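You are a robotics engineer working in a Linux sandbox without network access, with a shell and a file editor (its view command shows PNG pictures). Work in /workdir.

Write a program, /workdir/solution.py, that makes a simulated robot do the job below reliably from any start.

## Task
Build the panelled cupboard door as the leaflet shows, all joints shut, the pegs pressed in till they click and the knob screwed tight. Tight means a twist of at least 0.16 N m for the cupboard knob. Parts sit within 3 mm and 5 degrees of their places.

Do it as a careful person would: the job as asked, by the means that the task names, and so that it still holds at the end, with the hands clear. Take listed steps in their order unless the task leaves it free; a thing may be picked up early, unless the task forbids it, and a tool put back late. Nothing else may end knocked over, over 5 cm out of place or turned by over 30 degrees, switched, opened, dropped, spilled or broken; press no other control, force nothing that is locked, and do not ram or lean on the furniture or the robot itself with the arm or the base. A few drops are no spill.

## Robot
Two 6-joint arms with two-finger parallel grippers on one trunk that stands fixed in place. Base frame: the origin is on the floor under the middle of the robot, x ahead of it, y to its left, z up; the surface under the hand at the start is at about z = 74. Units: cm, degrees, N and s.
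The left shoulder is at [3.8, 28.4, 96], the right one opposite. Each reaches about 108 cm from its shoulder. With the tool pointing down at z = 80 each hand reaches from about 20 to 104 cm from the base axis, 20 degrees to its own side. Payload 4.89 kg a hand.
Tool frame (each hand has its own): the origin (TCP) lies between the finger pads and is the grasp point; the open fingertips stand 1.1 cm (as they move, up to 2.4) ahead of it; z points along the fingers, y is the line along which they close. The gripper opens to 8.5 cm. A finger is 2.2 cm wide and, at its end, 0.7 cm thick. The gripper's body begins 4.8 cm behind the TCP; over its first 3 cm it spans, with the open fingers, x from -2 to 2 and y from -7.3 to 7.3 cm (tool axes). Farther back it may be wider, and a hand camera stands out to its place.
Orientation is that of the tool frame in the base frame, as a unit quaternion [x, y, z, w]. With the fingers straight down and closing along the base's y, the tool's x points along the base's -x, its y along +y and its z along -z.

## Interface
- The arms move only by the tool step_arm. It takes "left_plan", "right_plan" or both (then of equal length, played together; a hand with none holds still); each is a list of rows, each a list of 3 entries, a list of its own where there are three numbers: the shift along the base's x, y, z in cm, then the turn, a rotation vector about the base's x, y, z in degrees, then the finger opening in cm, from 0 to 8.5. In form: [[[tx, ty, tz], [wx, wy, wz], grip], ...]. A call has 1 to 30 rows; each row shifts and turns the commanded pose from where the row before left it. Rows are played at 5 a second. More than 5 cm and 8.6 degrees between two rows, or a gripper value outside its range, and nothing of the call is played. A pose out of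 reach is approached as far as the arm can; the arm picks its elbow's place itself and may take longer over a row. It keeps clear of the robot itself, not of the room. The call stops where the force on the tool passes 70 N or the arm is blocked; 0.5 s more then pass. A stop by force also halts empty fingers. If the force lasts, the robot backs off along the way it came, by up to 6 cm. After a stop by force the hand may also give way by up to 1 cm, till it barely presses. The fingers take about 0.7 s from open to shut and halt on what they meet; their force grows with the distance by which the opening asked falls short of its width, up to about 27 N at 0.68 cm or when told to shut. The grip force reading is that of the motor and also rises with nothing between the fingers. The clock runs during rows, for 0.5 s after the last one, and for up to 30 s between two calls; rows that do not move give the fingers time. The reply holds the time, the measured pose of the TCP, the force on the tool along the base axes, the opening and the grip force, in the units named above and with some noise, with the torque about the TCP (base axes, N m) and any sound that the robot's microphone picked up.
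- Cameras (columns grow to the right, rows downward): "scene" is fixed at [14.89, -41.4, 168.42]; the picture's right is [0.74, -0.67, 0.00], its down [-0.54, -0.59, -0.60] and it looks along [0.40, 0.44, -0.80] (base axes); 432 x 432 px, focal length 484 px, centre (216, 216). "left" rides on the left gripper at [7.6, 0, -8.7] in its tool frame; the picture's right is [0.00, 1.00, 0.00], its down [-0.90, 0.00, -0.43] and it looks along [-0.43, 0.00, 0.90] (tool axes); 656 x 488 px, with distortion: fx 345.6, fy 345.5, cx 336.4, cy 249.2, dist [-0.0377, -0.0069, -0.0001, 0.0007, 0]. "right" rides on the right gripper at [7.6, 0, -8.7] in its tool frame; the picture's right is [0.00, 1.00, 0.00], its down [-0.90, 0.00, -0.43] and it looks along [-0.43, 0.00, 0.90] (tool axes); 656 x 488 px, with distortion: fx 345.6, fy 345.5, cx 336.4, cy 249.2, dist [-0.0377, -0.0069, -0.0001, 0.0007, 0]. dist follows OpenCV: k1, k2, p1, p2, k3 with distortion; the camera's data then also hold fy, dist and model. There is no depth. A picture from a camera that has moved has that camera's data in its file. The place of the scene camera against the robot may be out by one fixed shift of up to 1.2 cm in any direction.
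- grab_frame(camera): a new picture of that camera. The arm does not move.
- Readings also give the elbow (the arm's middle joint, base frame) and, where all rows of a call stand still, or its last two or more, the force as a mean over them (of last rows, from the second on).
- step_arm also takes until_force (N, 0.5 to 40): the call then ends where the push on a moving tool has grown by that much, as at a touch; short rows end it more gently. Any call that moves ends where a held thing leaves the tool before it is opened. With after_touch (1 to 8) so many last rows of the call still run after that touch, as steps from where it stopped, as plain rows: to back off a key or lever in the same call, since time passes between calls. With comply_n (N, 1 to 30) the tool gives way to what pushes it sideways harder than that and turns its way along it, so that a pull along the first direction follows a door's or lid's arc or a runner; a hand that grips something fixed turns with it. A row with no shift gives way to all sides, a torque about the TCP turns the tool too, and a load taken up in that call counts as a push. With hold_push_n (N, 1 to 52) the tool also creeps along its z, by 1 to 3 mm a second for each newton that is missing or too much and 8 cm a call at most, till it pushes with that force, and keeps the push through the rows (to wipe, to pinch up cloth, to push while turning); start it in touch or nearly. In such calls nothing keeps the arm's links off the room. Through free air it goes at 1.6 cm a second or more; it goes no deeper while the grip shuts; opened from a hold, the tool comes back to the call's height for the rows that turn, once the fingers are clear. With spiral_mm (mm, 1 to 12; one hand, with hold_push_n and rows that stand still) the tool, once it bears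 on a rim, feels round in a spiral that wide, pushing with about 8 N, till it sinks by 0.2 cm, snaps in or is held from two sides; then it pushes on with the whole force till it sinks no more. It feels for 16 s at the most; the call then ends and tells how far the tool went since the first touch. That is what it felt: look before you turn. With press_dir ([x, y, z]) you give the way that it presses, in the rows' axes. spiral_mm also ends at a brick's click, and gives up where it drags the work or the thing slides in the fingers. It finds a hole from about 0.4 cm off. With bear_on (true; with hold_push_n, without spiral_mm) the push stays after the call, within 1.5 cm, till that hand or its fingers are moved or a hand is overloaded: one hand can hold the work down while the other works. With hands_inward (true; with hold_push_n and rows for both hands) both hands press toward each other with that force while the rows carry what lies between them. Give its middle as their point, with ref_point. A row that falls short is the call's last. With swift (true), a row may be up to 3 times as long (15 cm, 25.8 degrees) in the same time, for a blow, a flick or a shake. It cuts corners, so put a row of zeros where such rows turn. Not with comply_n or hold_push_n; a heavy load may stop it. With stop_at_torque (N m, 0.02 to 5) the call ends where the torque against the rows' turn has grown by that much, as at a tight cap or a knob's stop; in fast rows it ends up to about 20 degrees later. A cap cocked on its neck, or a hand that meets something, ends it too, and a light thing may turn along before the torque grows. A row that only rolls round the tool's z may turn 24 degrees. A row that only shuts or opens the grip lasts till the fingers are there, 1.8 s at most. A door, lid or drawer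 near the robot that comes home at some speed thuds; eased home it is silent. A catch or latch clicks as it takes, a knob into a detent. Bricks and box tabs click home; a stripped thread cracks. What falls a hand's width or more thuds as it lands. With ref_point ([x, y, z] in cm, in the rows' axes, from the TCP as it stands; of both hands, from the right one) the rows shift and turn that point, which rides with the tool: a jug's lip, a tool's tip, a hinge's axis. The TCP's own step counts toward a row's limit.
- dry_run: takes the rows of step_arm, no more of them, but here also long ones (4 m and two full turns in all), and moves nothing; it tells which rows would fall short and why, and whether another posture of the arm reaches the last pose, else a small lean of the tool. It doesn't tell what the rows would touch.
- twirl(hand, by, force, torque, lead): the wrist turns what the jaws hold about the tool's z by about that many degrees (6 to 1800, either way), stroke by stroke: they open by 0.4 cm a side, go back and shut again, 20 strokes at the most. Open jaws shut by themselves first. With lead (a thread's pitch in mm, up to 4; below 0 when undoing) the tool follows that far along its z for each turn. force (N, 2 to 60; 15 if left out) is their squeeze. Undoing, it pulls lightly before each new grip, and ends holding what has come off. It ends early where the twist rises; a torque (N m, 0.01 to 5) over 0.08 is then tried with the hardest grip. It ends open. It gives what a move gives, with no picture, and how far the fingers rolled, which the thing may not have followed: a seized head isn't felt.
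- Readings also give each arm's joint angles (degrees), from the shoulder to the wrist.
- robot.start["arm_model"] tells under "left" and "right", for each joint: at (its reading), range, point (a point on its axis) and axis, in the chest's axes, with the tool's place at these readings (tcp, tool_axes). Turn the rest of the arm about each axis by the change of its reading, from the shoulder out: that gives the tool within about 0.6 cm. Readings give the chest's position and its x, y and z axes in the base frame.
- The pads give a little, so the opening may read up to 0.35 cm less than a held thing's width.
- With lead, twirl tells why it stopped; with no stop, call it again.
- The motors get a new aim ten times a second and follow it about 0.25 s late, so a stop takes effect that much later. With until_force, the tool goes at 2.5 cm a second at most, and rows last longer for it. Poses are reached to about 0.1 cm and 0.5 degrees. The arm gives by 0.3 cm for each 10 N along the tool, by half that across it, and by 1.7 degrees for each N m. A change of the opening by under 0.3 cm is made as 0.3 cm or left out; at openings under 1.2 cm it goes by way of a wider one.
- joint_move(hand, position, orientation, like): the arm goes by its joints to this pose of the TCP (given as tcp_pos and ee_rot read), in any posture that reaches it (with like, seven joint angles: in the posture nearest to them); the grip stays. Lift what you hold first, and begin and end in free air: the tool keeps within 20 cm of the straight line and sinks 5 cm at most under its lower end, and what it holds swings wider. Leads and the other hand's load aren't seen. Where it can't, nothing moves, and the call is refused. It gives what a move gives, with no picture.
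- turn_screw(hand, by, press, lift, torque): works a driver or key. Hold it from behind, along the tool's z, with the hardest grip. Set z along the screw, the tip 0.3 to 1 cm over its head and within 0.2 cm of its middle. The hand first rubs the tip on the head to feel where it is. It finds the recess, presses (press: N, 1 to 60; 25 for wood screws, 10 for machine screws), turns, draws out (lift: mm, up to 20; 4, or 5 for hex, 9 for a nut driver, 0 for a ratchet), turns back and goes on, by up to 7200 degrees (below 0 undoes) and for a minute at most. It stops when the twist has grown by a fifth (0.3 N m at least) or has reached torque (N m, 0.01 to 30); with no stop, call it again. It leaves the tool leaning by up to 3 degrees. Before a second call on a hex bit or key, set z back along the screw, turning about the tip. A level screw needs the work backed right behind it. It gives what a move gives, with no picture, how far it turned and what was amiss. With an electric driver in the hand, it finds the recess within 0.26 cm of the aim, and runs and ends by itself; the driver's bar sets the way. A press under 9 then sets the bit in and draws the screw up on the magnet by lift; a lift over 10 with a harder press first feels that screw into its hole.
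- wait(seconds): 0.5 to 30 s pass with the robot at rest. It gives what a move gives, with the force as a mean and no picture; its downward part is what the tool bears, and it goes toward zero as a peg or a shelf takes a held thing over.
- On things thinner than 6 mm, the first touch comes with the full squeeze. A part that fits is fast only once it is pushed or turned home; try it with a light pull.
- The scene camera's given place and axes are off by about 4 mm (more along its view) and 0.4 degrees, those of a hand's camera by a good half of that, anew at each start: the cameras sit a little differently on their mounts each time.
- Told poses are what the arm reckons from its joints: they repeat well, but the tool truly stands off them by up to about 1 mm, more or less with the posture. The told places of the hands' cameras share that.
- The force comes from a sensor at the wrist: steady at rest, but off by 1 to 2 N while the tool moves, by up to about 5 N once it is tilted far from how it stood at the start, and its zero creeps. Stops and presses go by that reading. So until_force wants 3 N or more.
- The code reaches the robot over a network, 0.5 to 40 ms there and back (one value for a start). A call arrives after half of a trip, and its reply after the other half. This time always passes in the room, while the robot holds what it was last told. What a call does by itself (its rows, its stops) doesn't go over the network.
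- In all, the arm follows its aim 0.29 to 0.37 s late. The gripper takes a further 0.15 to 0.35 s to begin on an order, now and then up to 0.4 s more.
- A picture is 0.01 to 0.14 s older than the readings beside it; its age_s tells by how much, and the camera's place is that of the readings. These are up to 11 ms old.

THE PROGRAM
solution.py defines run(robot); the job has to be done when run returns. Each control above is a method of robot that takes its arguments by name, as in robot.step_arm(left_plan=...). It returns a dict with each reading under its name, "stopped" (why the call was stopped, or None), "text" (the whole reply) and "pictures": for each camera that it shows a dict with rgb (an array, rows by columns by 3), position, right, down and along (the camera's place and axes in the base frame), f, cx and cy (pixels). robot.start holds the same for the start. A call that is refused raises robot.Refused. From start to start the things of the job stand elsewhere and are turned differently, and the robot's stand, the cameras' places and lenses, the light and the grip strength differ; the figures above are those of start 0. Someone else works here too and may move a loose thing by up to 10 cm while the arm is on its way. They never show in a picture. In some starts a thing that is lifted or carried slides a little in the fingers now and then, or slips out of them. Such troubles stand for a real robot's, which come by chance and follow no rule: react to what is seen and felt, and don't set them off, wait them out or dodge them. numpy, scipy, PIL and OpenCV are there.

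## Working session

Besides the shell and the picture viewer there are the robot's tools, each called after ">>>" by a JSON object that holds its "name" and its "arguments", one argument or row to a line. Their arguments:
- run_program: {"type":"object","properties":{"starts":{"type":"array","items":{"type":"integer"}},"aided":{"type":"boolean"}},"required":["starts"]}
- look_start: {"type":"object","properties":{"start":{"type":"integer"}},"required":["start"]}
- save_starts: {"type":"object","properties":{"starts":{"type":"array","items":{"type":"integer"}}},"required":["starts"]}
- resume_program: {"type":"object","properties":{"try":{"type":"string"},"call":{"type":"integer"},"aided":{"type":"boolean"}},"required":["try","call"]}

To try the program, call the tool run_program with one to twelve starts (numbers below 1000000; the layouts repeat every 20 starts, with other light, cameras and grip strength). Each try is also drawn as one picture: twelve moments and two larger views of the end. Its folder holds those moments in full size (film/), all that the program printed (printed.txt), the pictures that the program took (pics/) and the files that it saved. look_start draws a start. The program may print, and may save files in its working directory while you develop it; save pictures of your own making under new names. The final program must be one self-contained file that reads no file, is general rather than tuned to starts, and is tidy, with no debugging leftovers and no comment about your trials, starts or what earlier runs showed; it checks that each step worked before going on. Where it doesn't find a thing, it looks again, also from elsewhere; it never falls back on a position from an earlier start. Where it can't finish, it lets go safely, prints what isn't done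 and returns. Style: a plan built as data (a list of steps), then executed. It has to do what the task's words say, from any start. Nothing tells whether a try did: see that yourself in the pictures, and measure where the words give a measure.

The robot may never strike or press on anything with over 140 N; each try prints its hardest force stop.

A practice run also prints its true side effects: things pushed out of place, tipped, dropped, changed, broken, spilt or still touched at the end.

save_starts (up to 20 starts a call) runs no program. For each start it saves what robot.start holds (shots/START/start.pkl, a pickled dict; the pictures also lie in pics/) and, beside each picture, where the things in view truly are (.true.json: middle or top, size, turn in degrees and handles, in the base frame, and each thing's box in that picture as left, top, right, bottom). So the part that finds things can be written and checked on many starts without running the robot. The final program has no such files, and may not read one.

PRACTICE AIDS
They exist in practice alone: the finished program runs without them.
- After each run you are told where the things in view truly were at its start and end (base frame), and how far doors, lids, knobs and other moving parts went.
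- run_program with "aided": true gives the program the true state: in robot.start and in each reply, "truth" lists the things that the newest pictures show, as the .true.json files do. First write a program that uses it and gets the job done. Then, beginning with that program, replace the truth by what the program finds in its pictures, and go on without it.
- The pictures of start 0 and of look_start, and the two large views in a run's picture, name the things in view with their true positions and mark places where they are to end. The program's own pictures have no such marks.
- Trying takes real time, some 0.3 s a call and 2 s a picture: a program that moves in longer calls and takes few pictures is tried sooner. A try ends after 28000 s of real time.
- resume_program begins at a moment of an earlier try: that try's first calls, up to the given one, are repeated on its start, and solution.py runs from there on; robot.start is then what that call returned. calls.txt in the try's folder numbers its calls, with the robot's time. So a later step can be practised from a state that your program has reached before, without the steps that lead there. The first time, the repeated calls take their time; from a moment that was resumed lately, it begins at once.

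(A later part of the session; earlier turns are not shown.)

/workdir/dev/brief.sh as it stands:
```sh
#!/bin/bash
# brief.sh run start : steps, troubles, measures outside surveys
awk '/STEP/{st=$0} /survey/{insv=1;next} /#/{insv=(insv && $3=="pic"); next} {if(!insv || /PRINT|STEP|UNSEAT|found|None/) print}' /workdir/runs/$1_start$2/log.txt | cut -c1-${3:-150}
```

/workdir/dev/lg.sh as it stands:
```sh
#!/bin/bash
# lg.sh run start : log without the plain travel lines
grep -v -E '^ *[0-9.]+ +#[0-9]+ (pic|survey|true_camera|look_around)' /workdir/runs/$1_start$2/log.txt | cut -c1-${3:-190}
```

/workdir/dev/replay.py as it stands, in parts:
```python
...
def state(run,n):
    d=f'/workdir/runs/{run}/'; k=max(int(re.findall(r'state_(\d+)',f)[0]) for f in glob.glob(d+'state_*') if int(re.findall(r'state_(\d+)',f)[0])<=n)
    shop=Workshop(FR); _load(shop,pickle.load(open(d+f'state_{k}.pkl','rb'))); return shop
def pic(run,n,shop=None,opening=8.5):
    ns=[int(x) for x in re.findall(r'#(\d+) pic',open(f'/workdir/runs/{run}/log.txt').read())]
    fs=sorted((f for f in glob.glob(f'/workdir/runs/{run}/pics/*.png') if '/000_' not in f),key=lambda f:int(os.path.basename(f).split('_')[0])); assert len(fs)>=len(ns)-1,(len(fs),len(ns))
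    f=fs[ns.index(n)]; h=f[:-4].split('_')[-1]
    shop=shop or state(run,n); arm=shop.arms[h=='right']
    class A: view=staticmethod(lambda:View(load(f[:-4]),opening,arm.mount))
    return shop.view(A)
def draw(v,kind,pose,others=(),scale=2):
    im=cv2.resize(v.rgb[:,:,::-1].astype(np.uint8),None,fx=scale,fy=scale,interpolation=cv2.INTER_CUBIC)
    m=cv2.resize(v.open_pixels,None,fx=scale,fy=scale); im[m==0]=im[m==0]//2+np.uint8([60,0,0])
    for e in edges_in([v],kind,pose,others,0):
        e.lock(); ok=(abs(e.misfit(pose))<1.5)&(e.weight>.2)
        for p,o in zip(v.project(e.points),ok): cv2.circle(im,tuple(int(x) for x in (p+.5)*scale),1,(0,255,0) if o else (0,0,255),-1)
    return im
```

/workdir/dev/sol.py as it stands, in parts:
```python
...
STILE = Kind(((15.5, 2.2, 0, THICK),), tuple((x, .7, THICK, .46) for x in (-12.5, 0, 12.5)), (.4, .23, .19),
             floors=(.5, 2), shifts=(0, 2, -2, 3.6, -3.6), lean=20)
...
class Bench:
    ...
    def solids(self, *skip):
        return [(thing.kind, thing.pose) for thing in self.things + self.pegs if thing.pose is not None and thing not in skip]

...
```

View /workdir/view/k1.png

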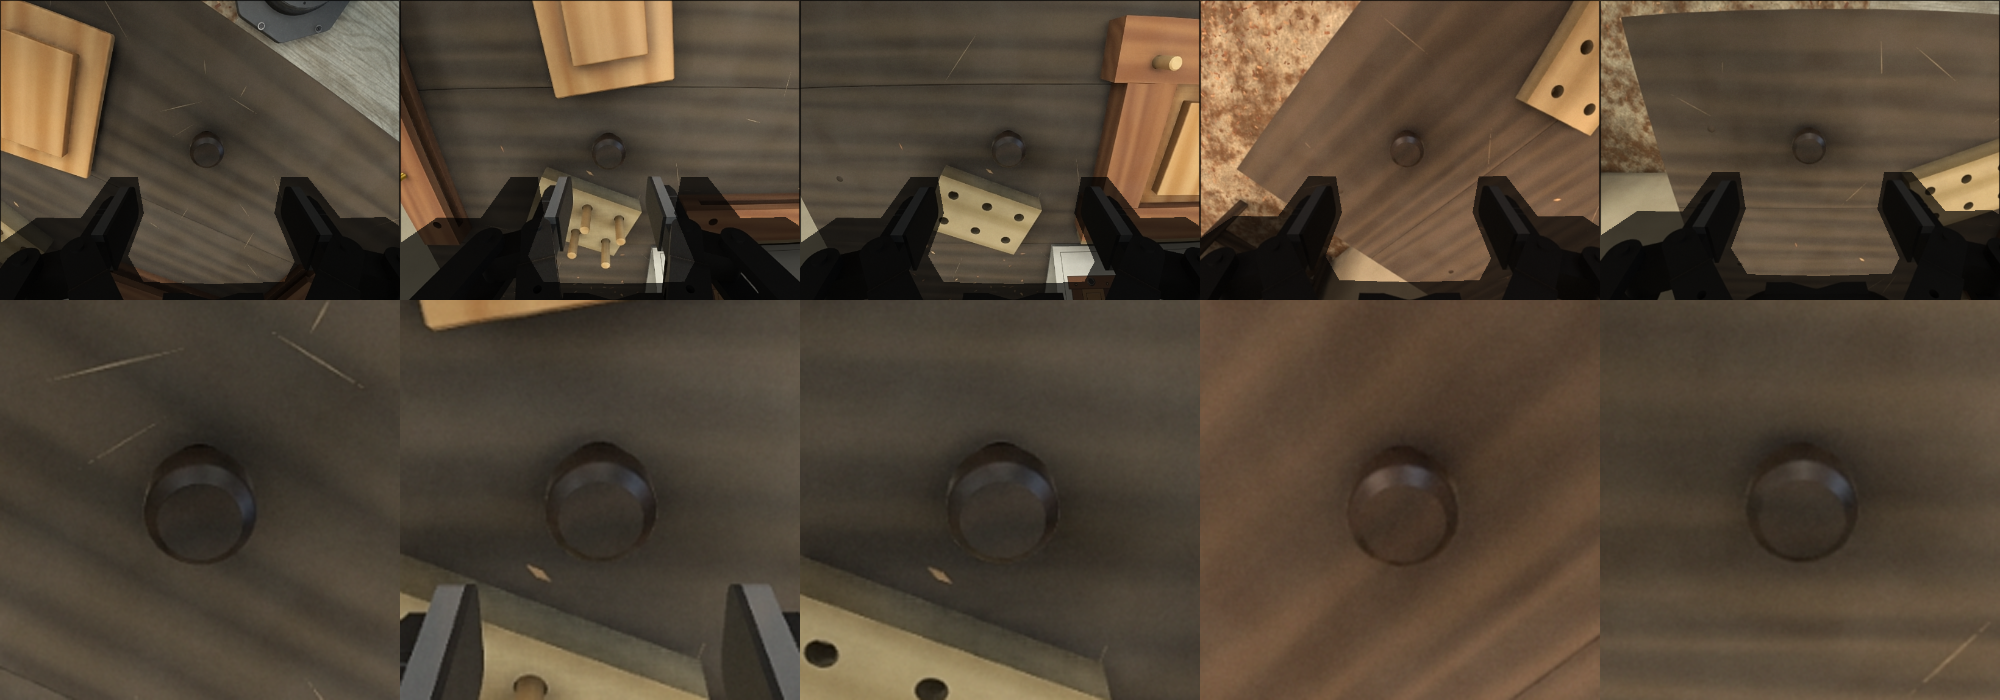

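```bash
cd /workdir; for s in 0 1 3 12 15; do echo "== $s"; grep -E "PRINT|UNSEAT" runs/018_start$s/log.txt | cut -c1-170; done; grep -l "left the tool" runs/*/log.txt; grep -B4 -A3 "left the tool" runs/018_start*/log.txt | cut -c1-220 | head -60
```

```text
== 0
 122.8 PRINT hinge stile: stopped in row 7 (left hand): the held thing left the tool; the commanded pose is now the measured one
 363.6 PRINT left panel: stopped in row 4 (left hand): the held thing left the tool; the commanded pose is now the measured one
1028.6 PRINT The door is built.
== 1
 179.7 PRINT left rail: the fingers shut to 2.35 cm, which is not the end rail
 733.6 PRINT knob set: the knob is not seen where it lay
1026.6 UNSEAT knob stile
1026.6 UNSEAT panel
1026.6 UNSEAT panel
1026.6 UNSEAT dark rail
1026.6 UNSEAT end rail
1026.6 PRINT last look: the knob stile is not seen sitting in its place
1048.1 PRINT left rail: a dark rail is not found
1072.6 PRINT left rail: a dark rail is not found
1096.7 PRINT left rail: a dark rail is not found
1120.5 PRINT left rail: a dark rail is not found
1125.9 PRINT Not done: left rail, middle rail, left panel, right panel, knob stile, last look
== 3
 957.6 PRINT The door is built.
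== 12
 336.4 PRINT left panel: stopped in row 4 (left hand): the held thing left the tool; the commanded pose is now the measured one
 460.5 UNSEAT end rail
 460.5 PRINT right rail: no grip slides the end rail home
 482.3 PRINT right rail: no grip slides the end rail home
 504.6 PRINT right rail: no grip slides the end rail home
 526.5 PRINT right rail: no grip slides the end rail home
 549.2 PRINT right rail: no grip slides the end rail home
 553.1 PRINT Not done: right rail, knob stile, left peg of the hinge stile set, left peg of the hinge stile pressed, middle peg of the hinge stile set, middle peg of the 
== 15
 247.7 PRINT right rail: the fingers shut to 0.0 cm, which is not the end rail
1167.9 UNSEAT dark rail
1167.9 PRINT middle rail: no grip slides the dark rail home
1190.0 PRINT middle rail: a dark rail is not found
1213.6 PRINT middle rail: a dark rail is not found
1236.4 PRINT middle rail: a dark rail is not found
1259.8 PRINT middle rail: a dark rail is not found
1264.6 PRINT Not done: middle rail
runs/017_start0/log.txt
runs/018_start0/log.txt
runs/018_start12/log.txt
runs/018_start0/log.txt- 117.5   #73 grasp l p[66.2, 3.68, 76.63] y-43.8 l0.0 F[-0.5, -0.3, 0.4] g5.24 {'until_force': 6}  
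runs/018_start0/log.txt- 119.5   #74 grasp l p[66.17, 3.65, 76.64] y-43.8 l-0.1 F[-1.0, -0.3, 0.3] g4.4   
runs/018_start0/log.txt- 119.5 grasped hinge stile left 0 180 0 0.5 0.8
runs/018_start0/log.txt- 120.9   #75 lift l p[66.12, 3.68, 83.13] y-43.8 l0.1 F[-0.7, 0.0, -2.5] g4.4   
runs/018_start0/log.txt: 122.8   #76 lower l p[75.77, 6.69, 83.23] y-85.4 l0.1 F[-0.5, 0.0, 0.5] g0.96  stopped in row 7 (left hand): the held thing left the tool; the commanded pose is now the measured one 
runs/018_start0/log.txt: 122.8 PRINT hinge stile: stopped in row 7 (left hand): the held thing left the tool; the commanded pose is now the measured one
runs/018_start0/log.txt- 124.5   #77 let_go l p[75.76, 6.71, 83.21] y-85.4 l0.1 F[-0.8, 0.0, 0.1] g5.16   
runs/018_start0/log.txt- 125.8   #78 let_go l p[75.77, 6.73, 89.76] y-85.4 l0.2 F[-1.2, 0.0, -0.4] g5.16   
runs/018_start0/log.txt- 126.8   #79 secure l p[75.77, 6.72, 89.74] y-85.4 l0.2 F[-0.8, 0.0, -0.6] g5.16   
--
runs/018_start0/log.txt- 357.1   #216 grasp l p[57.16, -20.78, 82.97] y-21.2 l-0.4 F[-0.5, 0.1, 0.4] g7.12   
runs/018_start0/log.txt- 360.0   #217 grasp l p[57.31, -20.76, 77.89] y-21.2 l0.0 F[-0.9, -0.3, 1.0] g7.12 {'until_force': 6}  
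runs/018_start0/log.txt- 362.1   #218 grasp l p[57.31, -20.76, 77.92] y-21.2 l0.0 F[-0.8, -0.2, 0.4] g5.48   
runs/018_start0/log.txt- 362.1 grasped panel left 0 0 0 1.95 1.6
runs/018_start0/log.txt: 363.6   #219 lift l p[57.26, -20.76, 84.43] y-21.2 l0.1 F[-1.0, 0.3, 0.2] g4.44  stopped in row 4 (left hand): the held thing left the tool; the commanded pose is now the measured one 
runs/018_start0/log.txt: 363.6 PRINT left panel: stopped in row 4 (left hand): the held thing left the tool; the commanded pose is now the measured one
runs/018_start0/log.txt- 364.9   #220 let_go l p[57.24, -20.78, 84.41] y-21.2 l0.2 F[-0.7, 0.1, 0.6] g7.08   
runs/018_start0/log.txt- 366.2   #221 let_go l p[57.27, -20.78, 90.98] y-21.2 l-0.0 F[-0.7, -0.5, -0.1] g7.08   
runs/018_start0/log.txt- 367.2   #222 secure l p[57.25, -20.8, 90.96] y-21.2 l0.1 F[-0.8, -0.6, -0.1] g7.08   
--
runs/018_start12/log.txt- 330.6   #197 grasp l p[66.7, 40.87, 82.95] y14.7 l0.1 F[0.0, -0.2, 0.4] g7.11   
runs/018_start12/log.txt- 333.5   #198 grasp l p[66.71, 40.85, 77.93] y15.2 l0.0 F[0.3, -0.4, 0.4] g7.11 {'until_force': 6}  
runs/018_start12/log.txt- 335.3   #199 grasp l p[66.69, 40.85, 77.94] y15.2 l-0.0 F[0.2, -0.2, 0.3] g5.51   
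runs/018_start12/log.txt- 335.3 grasped panel left 0 0 0 1.95 1.6
runs/018_start12/log.txt: 336.4   #200 lift l p[66.66, 40.92, 84.43] y14.7 l-0.1 F[0.0, -0.1, -0.6] g4.45  stopped in row 4 (left hand): the held thing left the tool; the commanded pose is now the measured one 
runs/018_start12/log.txt: 336.4 PRINT left panel: stopped in row 4 (left hand): the held thing left the tool; the commanded pose is now the measured one
runs/018_start12/log.txt- 338.1   #201 let_go l p[66.66, 40.92, 84.42] y14.7 l-0.1 F[-0.3, 0.0, -0.6] g7.14   
runs/018_start12/log.txt- 339.3   #202 let_go l p[66.66, 40.91, 90.95] y14.7 l-0.1 F[0.2, 0.0, -0.6] g7.14   
runs/018_start12/log.txt- 340.3   #203 secure l p[66.65, 40.91, 90.95] y14.7 l-0.0 F[0.1, -0.5, -0.6] g7.14   
```

```bash
cd /workdir; grep -B12 -A3 "fingers shut to" runs/018_start*/log.txt | cut -c14-200; grep -A40 "grasped knob stile right 3.6" runs/018_start2/log.txt | cut -c1-170 | head -34
```

```text
t1/log.txt- 165.0   #98 find_groove l p[66.2, 34.6, 83.0] y-134.6 l0.2 F[-0.4, -0.4, -0.6] g0.0   
t1/log.txt- 165.0   #99 pic left
t1/log.txt- 165.0 measure end rail [63.67, 32.05, 135.27] -> [63.67, 32.03, 135.35] q0.89 err [0.07, -0.07] -179.7 tilt 0
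t1/log.txt- 165.0 groove -1 0.48
t1/log.txt- 165.0 grooved [63.67, 32.03, 315.35] True err [0.07, -0.07] 0.3 tilt 0
t1/log.txt- 171.8   #100 grasp l p[64.08, 32.46, 83.29] y90.2 l0.1 F[0.5, 0.3, -0.3] g8.51   
t1/log.txt- 173.9   #101 grasp l p[63.63, 32.0, 83.39] y135.4 l0.2 F[0.0, 0.4, -0.2] g8.51   
t1/log.txt- 173.9   #102 pic left
t1/log.txt- 173.9 measure end rail [63.67, 32.03, 315.35] -> [63.68, 32.02, -44.74] q0.79 err [0.08, -0.08] 0.3 tilt 0
t1/log.txt- 175.6   #103 grasp l p[63.71, 32.04, 81.71] y135.3 l0.2 F[-0.2, -0.1, -0.4] g5.61   
t1/log.txt- 178.3   #104 grasp l p[63.68, 32.05, 76.73] y134.8 l-0.4 F[-0.3, -0.3, 0.2] g5.61 {'until_force': 6}  
t1/log.txt- 179.7   #105 grasp l p[63.66, 32.04, 76.76] y134.8 l-0.3 F[0.3, 0.2, -0.2] g2.35   
t1/log.txt: 179.7 PRINT left rail: the fingers shut to 2.35 cm, which is not the end rail
t1/log.txt- 181.1   #106 let_go l p[63.66, 32.04, 76.75] y134.8 l-0.3 F[0.2, -0.2, 0.2] g5.63   
t1/log.txt- 182.4   #107 let_go l p[63.72, 32.05, 83.22] y134.8 l-0.3 F[-0.4, -0.3, -0.3] g5.63   
t1/log.txt- 183.4   #108 secure l p[63.69, 32.07, 85.98] y134.8 l-0.3 F[0.0, -0.7, -0.4] g5.63   

t15/log.txt- 232.0 groove 1 -0.03
t15/log.txt- 237.9   #134 find_groove r p[67.08, -0.89, 83.0] y-134.7 l0.1 F[0.5, 0.7, 0.1] g0.0   
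t15/log.txt- 237.9   #135 pic right
t15/log.txt- 237.9 measure end rail [64.61, -3.35, 135.13] -> [64.53, -3.43, 135.14] q0.87 err [0.03, -0.03] -179.9 tilt 0
t15/log.txt- 237.9 groove -1 0.55
t15/log.txt- 237.9 grooved [64.53, -3.43, 315.14] True err [0.03, -0.03] 0.1 tilt 0
t15/log.txt- 241.3   #136 grasp r p[64.56, -3.38, 83.24] y-44.8 l-0.3 F[0.8, 0.6, -0.6] g8.53   
t15/log.txt- 241.3   #137 pic right
t15/log.txt- 241.3 measure end rail [64.53, -3.43, 315.14] -> [64.56, -3.39, -44.88] q0.84 err [0.06, 0.01] 0.1 tilt 0
t15/log.txt- 243.2   #138 grasp r p[64.58, -3.37, 81.71] y-44.9 l-0.1 F[0.7, 0.7, -0.4] g5.63   
t15/log.txt- 245.9   #139 grasp r p[64.56, -3.4, 76.74] y-44.8 l-0.1 F[1.0, -0.1, 0.3] g5.63 {'until_force': 6}  
t15/log.txt- 247.7   #140 grasp r p[64.57, -3.41, 76.73] y-44.9 l0.0 F[0.8, 0.5, 0.1] g0.0   
t15/log.txt: 247.7 PRINT right rail: the fingers shut to 0.0 cm, which is not the end rail
t15/log.txt- 249.4   #141 let_go r p[64.57, -3.41, 76.73] y-44.9 l0.0 F[0.8, 0.5, 0.1] g5.63   
t15/log.txt- 250.7   #142 let_go r p[64.56, -3.42, 83.29] y-44.9 l0.1 F[0.3, 0.4, -0.2] g5.63   
t15/log.txt- 251.7   #143 secure r p[64.6, -3.39, 85.97] y-44.9 l0.1 F[0.1, 0.4, -0.4] g5.63   
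 551.0 grasped knob stile right 3.6 180 0 2 0.8
 551.9   #321 slide r p[47.43, -3.54, 78.14] y89.7 l-0.0 F[-0.4, 0.9, 0.5] g4.39 {'until_force': 12}  
 552.7   #322 slide r p[47.48, -3.64, 78.17] y89.7 l-0.1 F[0.1, 0.5, 0.3] g4.39 {'until_force': 12}  
 555.8   #323 slide r p[51.59, -3.58, 78.16] y92.6 l0.1 F[-12.1, -0.9, 1.1] g4.45 {'until_force': 15}  
 557.8   #324 slide r p[51.63, -3.62, 78.17] y91.6 l-0.1 F[-2.4, -1.0, 0.2] g4.49 {'until_force': 20} stopped in row 7 (right hand): FORCE 
 558.8   #325 slide r p[51.12, -3.48, 78.12] y90.4 l0.0 F[-2.5, -1.2, 0.3] g4.49 {'until_force': 12}  
 560.1   #326 slide r p[51.48, -3.46, 78.15] y91.2 l0.0 F[-12.4, -2.0, 0.8] g4.49 {'until_force': 15}  
 561.9   #327 slide r p[51.51, -3.47, 78.16] y91.3 l-0.2 F[-1.9, -1.3, 0.7] g4.49 {'until_force': 20} stopped in row 6 (right hand): FORCE 
 563.0   #328 slide r p[51.05, -3.7, 78.1] y90.0 l0.1 F[-1.1, 0.9, 0.3] g4.49 {'until_force': 12}  
 564.2   #329 slide r p[51.63, -3.77, 78.14] y91.8 l0.1 F[-10.0, -0.4, 1.5] g4.49 {'until_force': 15}  
 566.1   #330 slide r p[51.69, -3.81, 78.15] y91.5 l-0.2 F[-2.2, -0.1, 0.6] g4.52 {'until_force': 20} stopped in row 7 (right hand): FORCE 
 567.4   #331 slide r p[51.18, -3.38, 78.11] y90.3 l0.1 F[-1.7, -2.3, 0.7] g4.49 {'until_force': 12}  
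 568.4   #332 slide r p[51.44, -3.35, 78.12] y91.1 l-0.2 F[-15.8, -1.8, 1.7] g4.49 {'until_force': 15}  
 570.4   #333 slide r p[51.46, -3.37, 78.13] y91.2 l-0.2 F[-2.1, -1.3, 1.0] g4.49 {'until_force': 20} stopped in row 7 (right hand): FORCE 
 571.6   #334 slide r p[50.99, -3.77, 78.09] y90.0 l0.2 F[-1.8, -0.1, 0.4] g4.49 {'until_force': 12}  
 572.9   #335 slide r p[51.48, -3.91, 78.12] y91.5 l-0.1 F[-13.4, 1.2, 0.9] g4.49 {'until_force': 15}  
 574.9   #336 slide r p[51.55, -3.93, 78.11] y91.1 l-0.2 F[-3.7, 0.7, 1.7] g4.52 {'until_force': 20} stopped in row 7 (right hand): FORCE 
 576.1   #337 slide r p[51.08, -3.32, 78.1] y90.3 l0.2 F[-2.6, -2.1, 0.6] g4.49 {'until_force': 12}  
 577.5   #338 slide r p[51.29, -3.2, 78.11] y91.3 l0.0 F[-1.4, -0.3, 0.8] g4.49 {'until_force': 15} stopped in row 3 (right hand): FORCE 
 579.0   #339 slide r p[50.71, -3.97, 78.09] y89.9 l0.2 F[-1.7, 1.2, 0.2] g4.45 {'until_force': 12}  
 580.4   #340 slide r p[50.91, -4.01, 78.14] y90.8 l0.1 F[-2.2, 0.4, 0.3] g4.45 {'until_force': 15} stopped in row 4 (right hand): FORCE 
 582.8   #341 slide r p[47.49, -3.59, 78.11] y89.4 l0.0 F[0.1, 0.4, 0.8] g4.39 {'until_force': 20}  
 582.8 PRINT knob stile: the knob stile stops 2.0 cm short of its place
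 584.1   #342 let_go r p[47.56, -3.51, 78.08] y89.4 l0.0 F[0.2, -0.1, 0.6] g5.24   
 585.3   #343 let_go r p[47.5, -3.56, 84.63] y89.4 l0.0 F[0.2, 0.1, 0.3] g5.24   
 586.4   #344 secure r p[47.49, -3.57, 85.96] y89.4 l0.0 F[0.2, 0.4, -0.2] g5.24   
 589.5   #345 survey r p[52.99, -2.99, 112.1] y10.0 l-10.1 F[-0.2, 0.3, 1.4] g8.52   
 589.5   #346 pic right
 591.4   #347 survey r p[71.0, -3.01, 109.96] y10.0 l0.1 F[0.0, -0.1, 0.3] g8.52   
 591.4   #348 pic right
 593.9   #349 survey r p[71.03, -33.97, 109.97] y10.0 l0.1 F[0.0, 0.2, 0.3] g8.52   
 593.9   #350 pic right
 595.9   #351 survey r p[52.98, -33.99, 112.01] y10.0 l-10.0 F[0.7, -0.3, 0.8] g8.52   
 595.9   #352 pic right
```

```bash
cd /workdir; for s in 0 1 3 12 15; do echo "== $s"; dev/brief.sh 018 $s 130 | awk '/STEP left panel/{p=1} /STEP left peg of the hinge stile set/{p=0} /STEP last look/{p=1} /PRINT left rail|PRINT middle|PRINT right rail/{p=0} p' | grep -E "STEP|hinge|rail|grasped|PRINT|UNSEAT|knob stile" | sed -E 's/measure ([a-z ]+) \[[^]]*\] ->/\1/; s/ tilt 0//' | cut -c8-; done | head -190
```

```text
== 0
STEP left panel
grasped panel left 0 0 0 1.95 1.6
PRINT left panel: stopped in row 4 (left hand): the held thing left the tool; the commanded pose is now the measured one
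STEP left panel
grasped panel right 0 0 0 1.95 1.6
hinge stile [79.4, 7.37, 89.97] q0.74 err [-0.1, 0.07] -0.0
dark rail [71.22, 7.4, -0.01] q0.74 err [-0.08, 0.1] -0.0
end rail [71.19, -5.2, 0.18] q0.87 err [-0.11, 0.1] 0.2
end rail [71.2, 19.75, 180.52] q0.83 err [-0.1, 0.05] -0.5
grasped panel left 0 0 0 1.95 0.8
hinge stile [79.41, 7.39, 89.9] q0.73 err [-0.09, 0.09] -0.1
dark rail [71.2, 7.44, -0.48] q0.69 err [-0.1, 0.04] -0.5
end rail [71.18, -5.2, 0.31] q0.83 err [-0.12, 0.1] 0.3
end rail [71.2, 19.86, 180.0] q0.82 err [-0.1, 0.06] 0.0
STEP right panel
grasped panel left 0 0 0 1.95 1.6
grasped panel left 0 0 0 1.95 0.8
hinge stile [79.39, 7.44, 89.88] q0.79 err [-0.11, 0.14] -0.1
dark rail [71.16, 7.57, -1.41] q0.48 err [-0.14, 0.07] -0.4
end rail [71.16, -5.17, 0.47] q0.84 err [-0.14, 0.13] -0.5
end rail [71.18, 19.89, 180.13] q0.89 err [-0.12, 0.09] 0.1
STEP knob stile
knob stile [77.79, -35.66, -8.19] q0.90 err [-0.01, 0.04] -0.2
grasped knob stile right 0 0 0 0.5 1.6
knob stile [57.49, 7.45, -90.0] q0.88 err [-0.01, 0.05] 0.0
knob stile [57.41, 7.57, -89.97] q0.86 err [-0.09, 0.17] 0.0
grasped knob stile right 3.6 180 0 2 0.8
hinge stile [79.45, 7.57, 90.12] q0.73 err [-0.05, 0.27] 0.1
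knob stile [63.02, 7.67, -89.74] q0.91 err [-0.08, 0.17] 0.3
dark rail None q0.10 
end rail [71.17, -4.97, -0.51] q0.35 err [-0.13, 0.13] 0.5
end rail [71.1, 20.05, 179.76] q0.35 err [-0.2, 0.15] 0.8
STEP last look
hinge stile [79.31, 7.63, 89.97] q0.64 err [0.01, 0.23] -0.0
knob stile [62.83, 7.68, -89.51] q0.80 err [-0.07, 0.08] 0.5
dark rail None q0.00 
end rail [71.28, -4.89, -0.24] q0.25 err [0.18, 0.11] -0.2
end rail [71.11, 20.09, -180.11] q0.40 err [0.01, 0.09] 0.9
PRINT The door is built.
== 1
STEP left panel
grasped panel left 0 0 0 1.95 1.6
grasped panel left 0 0 0 1.95 0.8
hinge stile [84.46, 16.59, 90.06] q0.63 err [-0.04, -0.01] 0.1
dark rail [76.29, 16.43, 0.39] q0.72 err [-0.01, -0.07] 0.4
end rail [76.29, 4.03, 0.39] q0.78 err [-0.01, -0.07] 0.4
end rail [76.26, 29.07, -179.79] q0.73 err [-0.04, -0.03] 0.2
STEP right panel
grasped panel right 0 0 0 1.95 1.6
hinge stile [84.48, 16.6, 90.12] q0.62 err [-0.02, -0.0] 0.1
dark rail [76.29, 16.42, 0.32] q0.72 err [-0.01, -0.08] 0.3
end rail [76.29, 4.02, 0.34] q0.82 err [-0.01, -0.08] 0.3
end rail [76.26, 29.07, -179.76] q0.76 err [-0.04, -0.03] 0.2
grasped panel left 0 0 0 1.95 0.8
hinge stile [84.5, 16.6, 90.08] q0.55 err [0.0, 0.0] 0.1
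dark rail [76.3, 16.58, -0.05] q0.57 err [0.0, -0.02] -0.1
end rail [76.31, 3.98, 0.47] q0.82 err [0.01, -0.02] 0.5
end rail [76.26, 29.08, -179.77] q0.91 err [-0.04, -0.02] 0.2
STEP knob stile
knob stile [84.24, -28.54, -170.67] q0.90 err [0.04, -0.04] 0.3
grasped knob stile right 0 180 0 0.5 1.6
knob stile [62.6, 16.52, -89.84] q0.90 err [0.0, -0.08] 0.2
hinge stile [84.48, 16.61, 90.04] q0.56 err [-0.02, 0.01] 0.0
dark rail [76.28, 16.59, 0.02] q0.61 err [-0.02, -0.01] 0.0
end rail [76.3, 3.98, 0.48] q0.71 err [-0.0, -0.02] 0.5
end rail [76.24, 29.09, -179.77] q0.84 err [-0.06, -0.01] 0.2
knob stile [62.66, 16.52, -89.99] q0.92 err [0.06, -0.08] 0.0
grasped knob stile left 3.6 0 0 2 0.8
hinge stile [84.52, 16.61, 90.16] q0.55 err [0.02, 0.01] 0.2
knob stile [68.14, 16.48, -89.9] q0.88 err [0.04, -0.12] 0.1
dark rail None q0.09 
end rail None q0.05 
end rail [76.21, 29.09, -179.85] q0.25 err [-0.09, -0.01] 0.2
STEP last look
hinge stile [85.16, 16.49, 90.55] q0.42 err [0.86, 0.09] -0.4
knob stile [67.79, 16.17, -88.61] q0.76 err [-0.11, -0.03] 0.4
dark rail [76.16, 16.27, 1.29] q0.40 err [0.06, -0.03] 0.3
end rail None q0.05 
end rail [75.85, 28.75, -179.0] q0.40 err [-0.05, -0.05] 0.0
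UNSEAT knob stile
UNSEAT panel
UNSEAT panel
UNSEAT dark rail
UNSEAT end rail
PRINT last look: the knob stile is not seen sitting in its place
dark rail None q0.22 
== 3
STEP left panel
grasped panel left 0 0 0 1.95 1.6
grasped panel left 0 0 0 1.95 0.8
hinge stile [79.43, 1.67, 89.54] q0.57 err [-0.07, 0.07] -0.5
dark rail [71.25, 1.64, -0.48] q0.66 err [-0.05, -0.06] -0.5
end rail [71.26, 14.15, 179.9] q0.80 err [-0.04, 0.05] -0.1
end rail [71.15, -10.89, -0.4] q0.74 err [-0.15, 0.01] -0.4
STEP right panel
grasped panel right 0 0 0 1.95 1.6
grasped panel right 0 0 0 1.95 0.8
hinge stile [79.6, 1.75, 90.13] q0.59 err [0.1, 0.15] 0.1
dark rail [71.36, 1.82, -0.49] q0.39 err [0.06, 0.02] 0.5
end rail [71.29, 14.25, -179.64] q0.76 err [-0.01, 0.15] 0.4
end rail [71.43, -10.83, 0.13] q0.80 err [0.13, 0.07] 0.1
STEP knob stile
knob stile [72.16, -40.83, -1.92] q0.92 err [0.06, -0.03] 0.1
grasped knob stile right 0 0 0 0.5 1.6
knob stile [57.64, 1.73, -90.05] q0.92 err [-0.06, -0.07] -0.0
knob stile [57.69, 1.88, -90.14] q0.93 err [-0.01, 0.08] -0.1
grasped knob stile right 3.6 180 0 2 0.8
hinge stile [79.56, 1.75, 90.15] q0.63 err [0.06, 0.15] 0.2
knob stile [63.14, 1.73, -89.68] q0.91 err [0.04, 0.03] 0.3
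dark rail None q0.09 
end rail [71.38, 14.27, -179.68] q0.25 err [0.08, 0.17] 0.3
end rail [71.33, -10.79, 0.16] q0.30 err [0.03, 0.01] 0.2
STEP last look
hinge stile [79.55, 1.82, 90.35] q0.42 err [0.15, 0.22] 0.4
knob stile [63.02, 1.79, -89.12] q0.46 err [0.02, 0.09] -0.1
dark rail None q0.20 
end rail [71.17, 14.25, -179.68] q0.80 err [0.07, 0.15] 0.3
end rail [71.54, -10.83, 0.19] q0.40 err [0.24, 0.07] 0.2
PRINT The door is built.
== 12
STEP left panel
grasped panel left 0 0 0 1.95 1.6
PRINT left panel: stopped in row 4 (left hand): the held thing left the tool; the commanded pose is now the measured one
STEP left panel
grasped panel left 0 0 0 1.95 1.6
grasped panel left 0 0 0 1.95 0.8
hinge stile [89.37, 3.21, 89.91] q0.59 err [-0.13, -0.09] -0.1
dark rail [81.2, 3.24, -0.03] q0.66 err [-0.1, -0.06] -0.0
end rail [81.18, -9.27, 0.09] q0.77 err [-0.12, -0.07] 0.1
end rail [81.15, 15.79, -179.72] q0.76 err [-0.15, -0.01] 0.3
STEP right panel
grasped panel right 0 0 0 1.95 1.6
grasped panel right 0 0 0 1.95 0.8
hinge stile [89.52, 3.34, 90.17] q0.57 err [0.02, 0.04] 0.2
dark rail [81.28, 3.22, -0.05] q0.35 err [-0.02, -0.08] -0.1
end rail [81.31, -9.44, 0.96] q0.82 err [0.01, -0.14] -0.0
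end rail [81.23, 15.83, 180.33] q0.82 err [-0.07, 0.03] 0.3
UNSEAT end rail
STEP right rail
== 15
STEP left panel
grasped panel left 0 0 0 1.95 1.6
grasped panel left 0 0 0 1.95 0.8
hinge stile [84.34, 5.6, 89.69] q0.59 err [-0.16, -0.0] -0.3
dark rail [76.16, 5.56, -0.34] q0.66 err [-0.14, 0.06] -0.3
end rail [76.17, 18.19, 179.63] q0.82 err [-0.13, 0.09] -0.4
end rail [76.08, -6.86, -0.29] q0.84 err [-0.22, 0.04] -0.3
STEP right panel
grasped panel left 0 0 0 1.95 1.6
grasped panel left 0 0 0 1.95 0.8
hinge stile [84.34, 5.56, 89.75] q0.49 err [-0.16, -0.04] -0.3
dark rail [76.14, 5.64, -0.36] q0.39 err [-0.16, 0.04] -0.4
end rail [76.14, 18.19, 179.69] q0.82 err [-0.16, 0.09] -0.3
end rail [76.07, -6.88, -0.3] q0.78 err [-0.23, 0.02] -0.3
STEP knob stile
knob stile [74.4, -35.07, -171.32] q0.92 err [0.1, -0.07] -0.3
grasped knob stile right 0 180 0 0.5 1.6
knob stile [62.47, 5.65, -90.38] q0.92 err [0.07, 0.05] -0.4
knob stile [62.48, 5.62, -90.34] q0.94 err [0.08, 0.02] -0.3
grasped knob stile right 3.6 180 0 2 0.8
hinge stile [84.59, 5.55, 90.05] q0.51 err [0.09, -0.05] 0.0
knob stile [68.18, 5.57, -89.94] q0.95 err [0.08, -0.03] 0.1
dark rail None q0.10 
end rail [76.52, 18.1, 180.22] q0.40 err [0.22, -0.0] 0.2
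end rail [76.52, -6.96, -0.01] q0.40 err [0.22, -0.06] -0.0
STEP last look
hinge stile [84.33, 5.31, 90.46] q0.53 err [0.13, -0.09] -0.5
knob stile [67.82, 5.39, -89.01] q0.68 err [0.02, -0.01] -0.0
dark rail [76.23, 4.66, 1.89] q0.26 err [0.23, -0.74] 1.9
end rail [75.94, 17.86, -179.7] q0.80 err [0.14, 0.06] 0.3
end rail None q0.15 
UNSEAT dark rail
STEP middle rail
```

```bash
cd /workdir; for s in 1 15; do dev/lg.sh 018 $s 200 | awk '/STEP knob set/{p=1} p' | grep -v measure | cut -c1-200 | head -70 | tail -60; done 2>/dev/null | cut -c1-185 | head -90; grep -A4 "STEP last look" runs/018_start{0,1,3,15}/log.txt | grep pic
```

```text
 767.1   #442 lift r p[61.76, -22.5, 84.33] y-0.1 l-0.2 F[-0.8, 0.4, -1.8] g2.93   
 770.4   #443 seat_knob r p[67.8, 10.19, 85.25] y30.7 l-0.0 F[-0.6, -0.1, -1.6] g2.93   
 771.8   #445 feel r p[67.73, 12.31, 81.56] y30.6 l-0.1 F[-1.2, -0.7, -0.2] g2.93   
 775.2   #446 feel r p[67.71, 12.27, 80.54] y30.6 l-0.0 F[-0.4, -0.6, 0.1] g2.93 {'until_force': 4} stopped in row 15 (right hand): FORCE 
 776.3   #447 feel r p[67.72, 12.3, 81.54] y30.6 l-0.1 F[-1.2, -0.5, -1.0] g2.93   
 777.3   #448 seat_knob r p[67.74, 12.29, 83.04] y30.6 l-0.0 F[-2.0, -0.3, -1.9] g2.93   
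 778.3   #449 seat_knob r p[67.77, 10.1, 82.01] y30.6 l-0.1 F[-1.7, -0.3, -1.3] g2.93   
 779.4   #450 seat_knob r p[67.73, 10.21, 82.02] y30.6 l0.1 F[-1.5, -0.4, -0.9] g2.93   
 780.4   #451 seat_knob r p[67.77, 10.14, 82.11] y30.6 l-0.1 F[-0.7, -0.1, -0.6] g2.93   
 782.6   #452 seat_knob r p[67.74, 10.11, 81.64] y30.6 l0.1 F[-0.6, 0.4, 0.3] g2.93 {'until_force': 4} stopped in row 8 (right hand): FORCE 
 783.6   #453 seat_knob r p[67.73, 10.11, 82.03] y30.6 l-0.0 F[-0.4, 0.2, -0.7] g2.93   
 784.7   #454 seat_knob r p[67.65, 10.07, 82.02] y30.6 l0.1 F[-0.1, -0.2, -0.5] g2.93   
 786.9   #455 seat_knob r p[67.65, 10.06, 81.6] y30.6 l-0.1 F[-0.8, 0.2, -0.5] g2.93 {'until_force': 4} stopped in row 9 (right hand): FORCE 
 788.0   #456 seat_knob r p[67.64, 10.07, 81.97] y30.6 l-0.1 F[-0.6, -0.3, -1.3] g2.93   
 789.0   #457 seat_knob r p[67.84, 10.17, 82.03] y30.6 l-0.1 F[-1.0, -0.7, -1.3] g2.93   
 791.2   #458 seat_knob r p[67.84, 10.19, 81.62] y30.6 l0.1 F[-0.2, -0.3, -0.2] g2.93 {'until_force': 4} stopped in row 8 (right hand): FORCE 
 792.2   #459 seat_knob r p[67.84, 10.18, 82.03] y30.6 l-0.0 F[-0.9, -0.1, -1.6] g2.93   
 793.3   #460 seat_knob r p[67.77, 10.04, 82.02] y30.6 l0.1 F[-0.7, 0.1, -1.5] g2.93   
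 795.2   #461 seat_knob r p[67.73, 10.03, 81.6] y30.6 l0.1 F[-1.7, -0.1, -1.2] g2.93 {'until_force': 4} stopped in row 7 (right hand): FORCE 
 796.2   #462 seat_knob r p[67.7, 10.02, 82.02] y30.6 l0.1 F[-1.3, -0.6, -1.2] g2.93   
 797.3   #463 seat_knob r p[67.66, 10.29, 82.1] y30.6 l-0.0 F[-0.2, -0.5, -0.8] g2.93   
 798.3   #464 seat_knob r p[67.65, 10.13, 81.98] y30.6 l-0.1 F[-0.7, 0.1, -0.5] g2.93   
 799.3   #465 seat_knob r p[67.64, 10.11, 82.08] y30.6 l-0.1 F[-0.7, -0.3, -0.6] g2.93   
 801.4   #466 seat_knob r p[67.67, 10.15, 81.62] y30.6 l-0.1 F[-1.9, -0.1, -0.1] g2.93 {'until_force': 4} stopped in row 8 (right hand): FORCE 
 802.5   #467 seat_knob r p[67.67, 10.13, 82.01] y30.6 l-0.0 F[-1.1, -0.6, -1.3] g2.93   
 803.5   #468 seat_knob r p[67.8, 10.1, 82.11] y30.6 l0.5 F[-1.6, -0.9, -1.4] g2.93   
 804.5   #469 seat_knob r p[67.8, 10.11, 82.02] y30.6 l-0.1 F[-1.4, -0.1, -1.0] g2.93   
 805.6   #470 seat_knob r p[67.81, 10.11, 82.01] y30.6 l-0.0 F[-1.2, 0.1, -1.0] g2.93   
 807.5   #471 seat_knob r p[67.82, 10.11, 81.63] y30.6 l0.1 F[-1.1, -0.6, 0.1] g2.93 {'until_force': 4} stopped in row 7 (right hand): FORCE 
 808.6   #472 seat_knob r p[67.82, 10.11, 82.01] y30.6 l-0.0 F[-1.2, -0.6, -1.6] g2.93   
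 809.6   #473 seat_knob r p[67.77, 10.2, 82.01] y30.6 l-0.1 F[-1.3, -1.0, -1.2] g2.93   
 810.6   #474 seat_knob r p[67.72, 10.3, 82.1] y30.6 l-0.1 F[-1.6, -1.0, -1.1] g2.93   
 811.7   #475 seat_knob r p[67.77, 10.19, 81.99] y31.1 l-0.0 F[-1.0, -0.6, -1.5] g2.93   
 813.7   #476 seat_knob r p[67.77, 10.21, 81.61] y31.0 l-0.1 F[-0.5, -0.6, -0.1] g2.93 {'until_force': 4} stopped in row 7 (right hand): FORCE 
 814.7   #477 seat_knob r p[67.77, 10.2, 82.01] y31.0 l-0.0 F[-1.5, -0.7, -1.3] g2.93   
 815.7   #478 seat_knob r p[67.51, 10.06, 82.11] y30.5 l-0.1 F[-1.6, -0.5, -1.9] g2.93   
 816.8   #479 seat_knob r p[67.54, 9.97, 81.99] y30.5 l-0.1 F[-1.4, -0.4, -1.2] g2.93   
 817.8   #480 seat_knob r p[67.6, 10.09, 82.0] y30.5 l-0.0 F[-1.1, -0.8, -1.0] g2.93   
 820.0   #481 seat_knob r p[67.61, 10.12, 81.55] y30.5 l-0.1 F[-1.7, -0.2, 0.3] g2.93 {'until_force': 4} stopped in row 8 (right hand): FORCE 
 821.1   #482 seat_knob r p[67.63, 10.11, 82.06] y30.5 l-0.1 F[-1.3, -0.5, -1.5] g2.93   
 822.1   #483 seat_knob r p[67.92, 10.17, 82.06] y31.0 l-0.0 F[-1.7, -0.5, -0.9] g2.93   
 823.1   #484 seat_knob r p[67.84, 10.31, 82.07] y30.5 l-0.1 F[-1.0, -0.5, -0.9] g2.93   
 824.2   #485 seat_knob r p[68.0, 10.25, 81.96] y30.5 l0.5 F[-1.1, -0.7, -1.1] g2.93   
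 826.1   #486 seat_knob r p[68.0, 10.25, 81.62] y31.0 l-0.1 F[-1.0, 0.5, 0.2] g2.93 {'until_force': 4} stopped in row 7 (right hand): FORCE 
 827.2   #487 seat_knob r p[68.01, 10.26, 82.02] y31.0 l-0.1 F[-1.1, 0.1, -1.5] g2.93   
 828.2   #488 seat_knob r p[67.66, 9.96, 82.1] y30.5 l-0.1 F[-0.9, 0.1, -1.2] g2.93   
 829.2   #489 seat_knob r p[67.62, 9.98, 81.97] y30.5 l-0.1 F[-1.3, 0.0, -0.8] g2.93   
 830.3   #490 seat_knob r p[67.62, 9.98, 82.08] y30.5 l0.5 F[-1.8, -0.5, -1.4] g2.93   
 833.4   #491 seat_knob r p[67.63, 9.99, 81.13] y31.0 l0.0 F[-1.2, -0.8, -0.1] g2.93 {'until_force': 4} stopped in row 13 (right hand): FORCE 
 837.6   #492 seat_knob r p[67.76, 10.07, 81.11] y-113.1 l-0.2 F[2.0, 1.6, 5.7] g2.93 {'hold_push_n': 5}  
 837.6 STEP knob tight
 866.3   #493 screw_knob r p[67.82, 10.0, 81.08] y-113.1 l0.1 F[-2.1, -0.6, -0.7] g4.4 {'by': 360, 'force': 20, 'torque': 0.25, 'lead': 1}  
 867.3   #494 screw_knob r p[67.77, 10.04, 81.1] y-113.1 l0.0 F[-1.7, -0.3, -0.7] g2.93   
 896.1   #495 screw_knob r p[67.69, 10.14, 81.08] y-113.2 l0.1 F[-1.4, -0.6, -1.5] g4.4 {'by': 360, 'force': 20, 'torque': 0.25, 'lead': 1}  
 897.8   #496 screw_knob r p[67.74, 10.03, 81.09] y-113.3 l-0.1 F[-2.5, -1.4, 1.5] g2.97   
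 926.3   #497 screw_knob r p[67.78, 10.02, 81.07] y-113.0 l-0.1 F[-1.8, -0.7, -1.1] g4.4 {'by': 360, 'force': 20, 'torque': 0.25, 'lead': 1}  
 928.0   #498 screw_knob r p[67.77, 10.03, 81.08] y-113.0 l-0.1 F[-1.9, -0.6, -0.8] g2.97   
 956.2   #499 screw_knob r p[67.69, 10.01, 81.04] y-112.8 l-0.3 F[-1.6, -0.8, -1.0] g4.44 {'by': 360, 'force': 20, 'torque': 0.25, 'lead': 1}  
 957.8   #500 screw_knob r p[67.76, 10.15, 81.08] y-112.8 l0.1 F[-0.6, 1.1, 1.1] g2.97   
 986.0   #501 screw_knob r p[67.8, 10.0, 81.08] y-112.6 l0.1 F[-1.8, 0.2, -0.7] g4.44 {'by': 360, 'force': 20, 'torque': 0.25, 'lead': 1}  
 763.8   #416 grasp r p[102.34, -21.03, 78.01] y-135.0 l-35.1 F[0.9, 1.7, 0.1] g2.96   
 763.8 grasped knob right 0 0 -35 1.5 1.6
 765.3   #417 lift r p[102.27, -20.99, 84.56] y-135.0 l-35.1 F[1.1, 1.1, -0.5] g2.96   
 770.4   #418 lower r p[68.92, -16.78, 84.51] y14.9 l-34.8 F[0.8, -0.2, 0.4] g2.96   
 773.3   #419 lower r p[68.85, -16.8, 79.09] y14.8 l-34.8 F[-0.3, 0.4, 0.2] g2.96 {'until_force': 5}  
 775.6   #420 lower r p[68.74, -16.75, 77.99] y15.3 l-35.1 F[0.9, -0.2, 0.5] g2.96 {'until_force': 4} stopped in row 9 (right hand): FORCE 
 776.9   #421 let_go r p[68.74, -16.75, 78.0] y15.3 l-35.1 F[1.0, -0.3, 0.7] g4.64   
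 778.1   #422 let_go r p[68.74, -16.72, 84.54] y15.3 l-35.0 F[-0.2, 0.2, -0.2] g4.64   
 780.1   #424 grasp r p[67.86, -16.91, 84.3] y14.8 l-0.1 F[1.0, 0.6, 0.0] g8.53   
 781.9   #426 grasp r p[67.29, -16.84, 82.84] y14.8 l-0.1 F[0.4, 0.3, 0.2] g4.64   
 784.6   #427 grasp r p[67.28, -16.81, 77.84] y15.3 l-0.1 F[0.6, 0.2, 0.3] g4.64 {'until_force': 6}  
 786.7   #428 grasp r p[67.29, -16.81, 77.81] y15.3 l-0.0 F[0.5, 0.7, 0.3] g2.96   
 786.7 grasped knob right 0 0 0 1.5 1.6
 788.2   #429 lift r p[67.24, -16.82, 84.36] y14.8 l0.2 F[0.5, 0.4, -1.0] g2.96   
 790.3   #430 seat_knob r p[67.97, -0.59, 85.33] y23.4 l0.0 F[0.8, 0.6, 0.4] g2.96   
 791.6   #432 feel r p[67.96, 1.5, 81.59] y23.4 l-0.1 F[0.8, 0.7, 0.1] g2.96   
 792.7   #433 feel r p[67.97, 1.49, 81.49] y23.4 l-0.1 F[0.6, 0.9, 0.0] g2.96   
 793.8   #434 feel r p[67.93, 1.6, 81.51] y23.4 l0.2 F[0.9, 0.3, 0.2] g2.96   
 797.2   #435 feel r p[67.95, 1.6, 80.52] y23.4 l0.2 F[0.5, 0.8, 0.5] g2.96 {'until_force': 4} stopped in row 14 (right hand): FORCE 
 798.2   #436 feel r p[67.92, 1.63, 81.53] y23.4 l0.1 F[1.3, 0.3, -0.3] g2.96   
 799.3   #437 seat_knob r p[67.92, 1.63, 82.99] y23.4 l0.2 F[1.6, 0.5, -0.7] g2.96   
 800.4   #438 seat_knob r p[67.93, -0.65, 82.04] y23.4 l-0.2 F[0.9, 0.9, 0.5] g2.96   
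 802.5   #439 seat_knob r p[67.95, -0.65, 81.62] y23.4 l0.2 F[1.2, 0.8, 0.9] g2.96 {'until_force': 4} stopped in row 8 (right hand): FORCE 
 803.6   #440 seat_knob r p[67.92, -0.65, 82.03] y23.4 l0.2 F[1.0, 0.7, -0.7] g2.96   
 804.7   #441 seat_knob r p[67.9, -0.72, 82.03] y23.4 l-0.3 F[1.2, 0.8, -0.7] g2.96   
 805.8   #442 seat_knob r p[67.9, -0.71, 82.03] y23.4 l-0.2 F[1.1, 0.9, -0.5] g2.96   
 806.8   #443 seat_knob r p[67.8, -0.67, 82.02] y23.4 l0.2 F[0.7, 0.5, -0.6] g2.96   
 808.9   #444 seat_knob r p[67.81, -0.67, 81.64] y23.4 l0.2 F[1.0, 0.8, 0.7] g2.96 {'until_force': 4} stopped in row 8 (right hand): FORCE 
 809.9   #445 seat_knob r p[67.8, -0.67, 82.02] y23.4 l0.2 F[0.7, 1.0, 0.1] g2.96   
 811.0   #446 seat_knob r p[68.06, -0.58, 82.02] y23.4 l0.1 F[0.8, 1.0, 0.0] g2.96   
runs/018_start0/log.txt-1022.8   #492 pic right
runs/018_start1/log.txt-1026.6   #507 pic right
runs/018_start3/log.txt- 952.3   #459 pic right
runs/018_start15/log.txt-1167.9   #585 pic right
```

```bash
cd /workdir/dev; cat > t_d.py <<'E'
from replay import *
ims=[]
for run,n in (('018_start1',507),('018_start15',585)):
    shop=state(run,n); v=pic(run,n,shop)
    im=draw(v,STILE,shop.hinge.pose,shop.solids(shop.hinge),scale=2)[:760,150:1150]
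    ims.append(im)
cv2.imwrite('../view/d1.png',np.hstack(ims))
E
OMP_NUM_THREADS=1 python3 t_d.py
```

```text
(no output)
```

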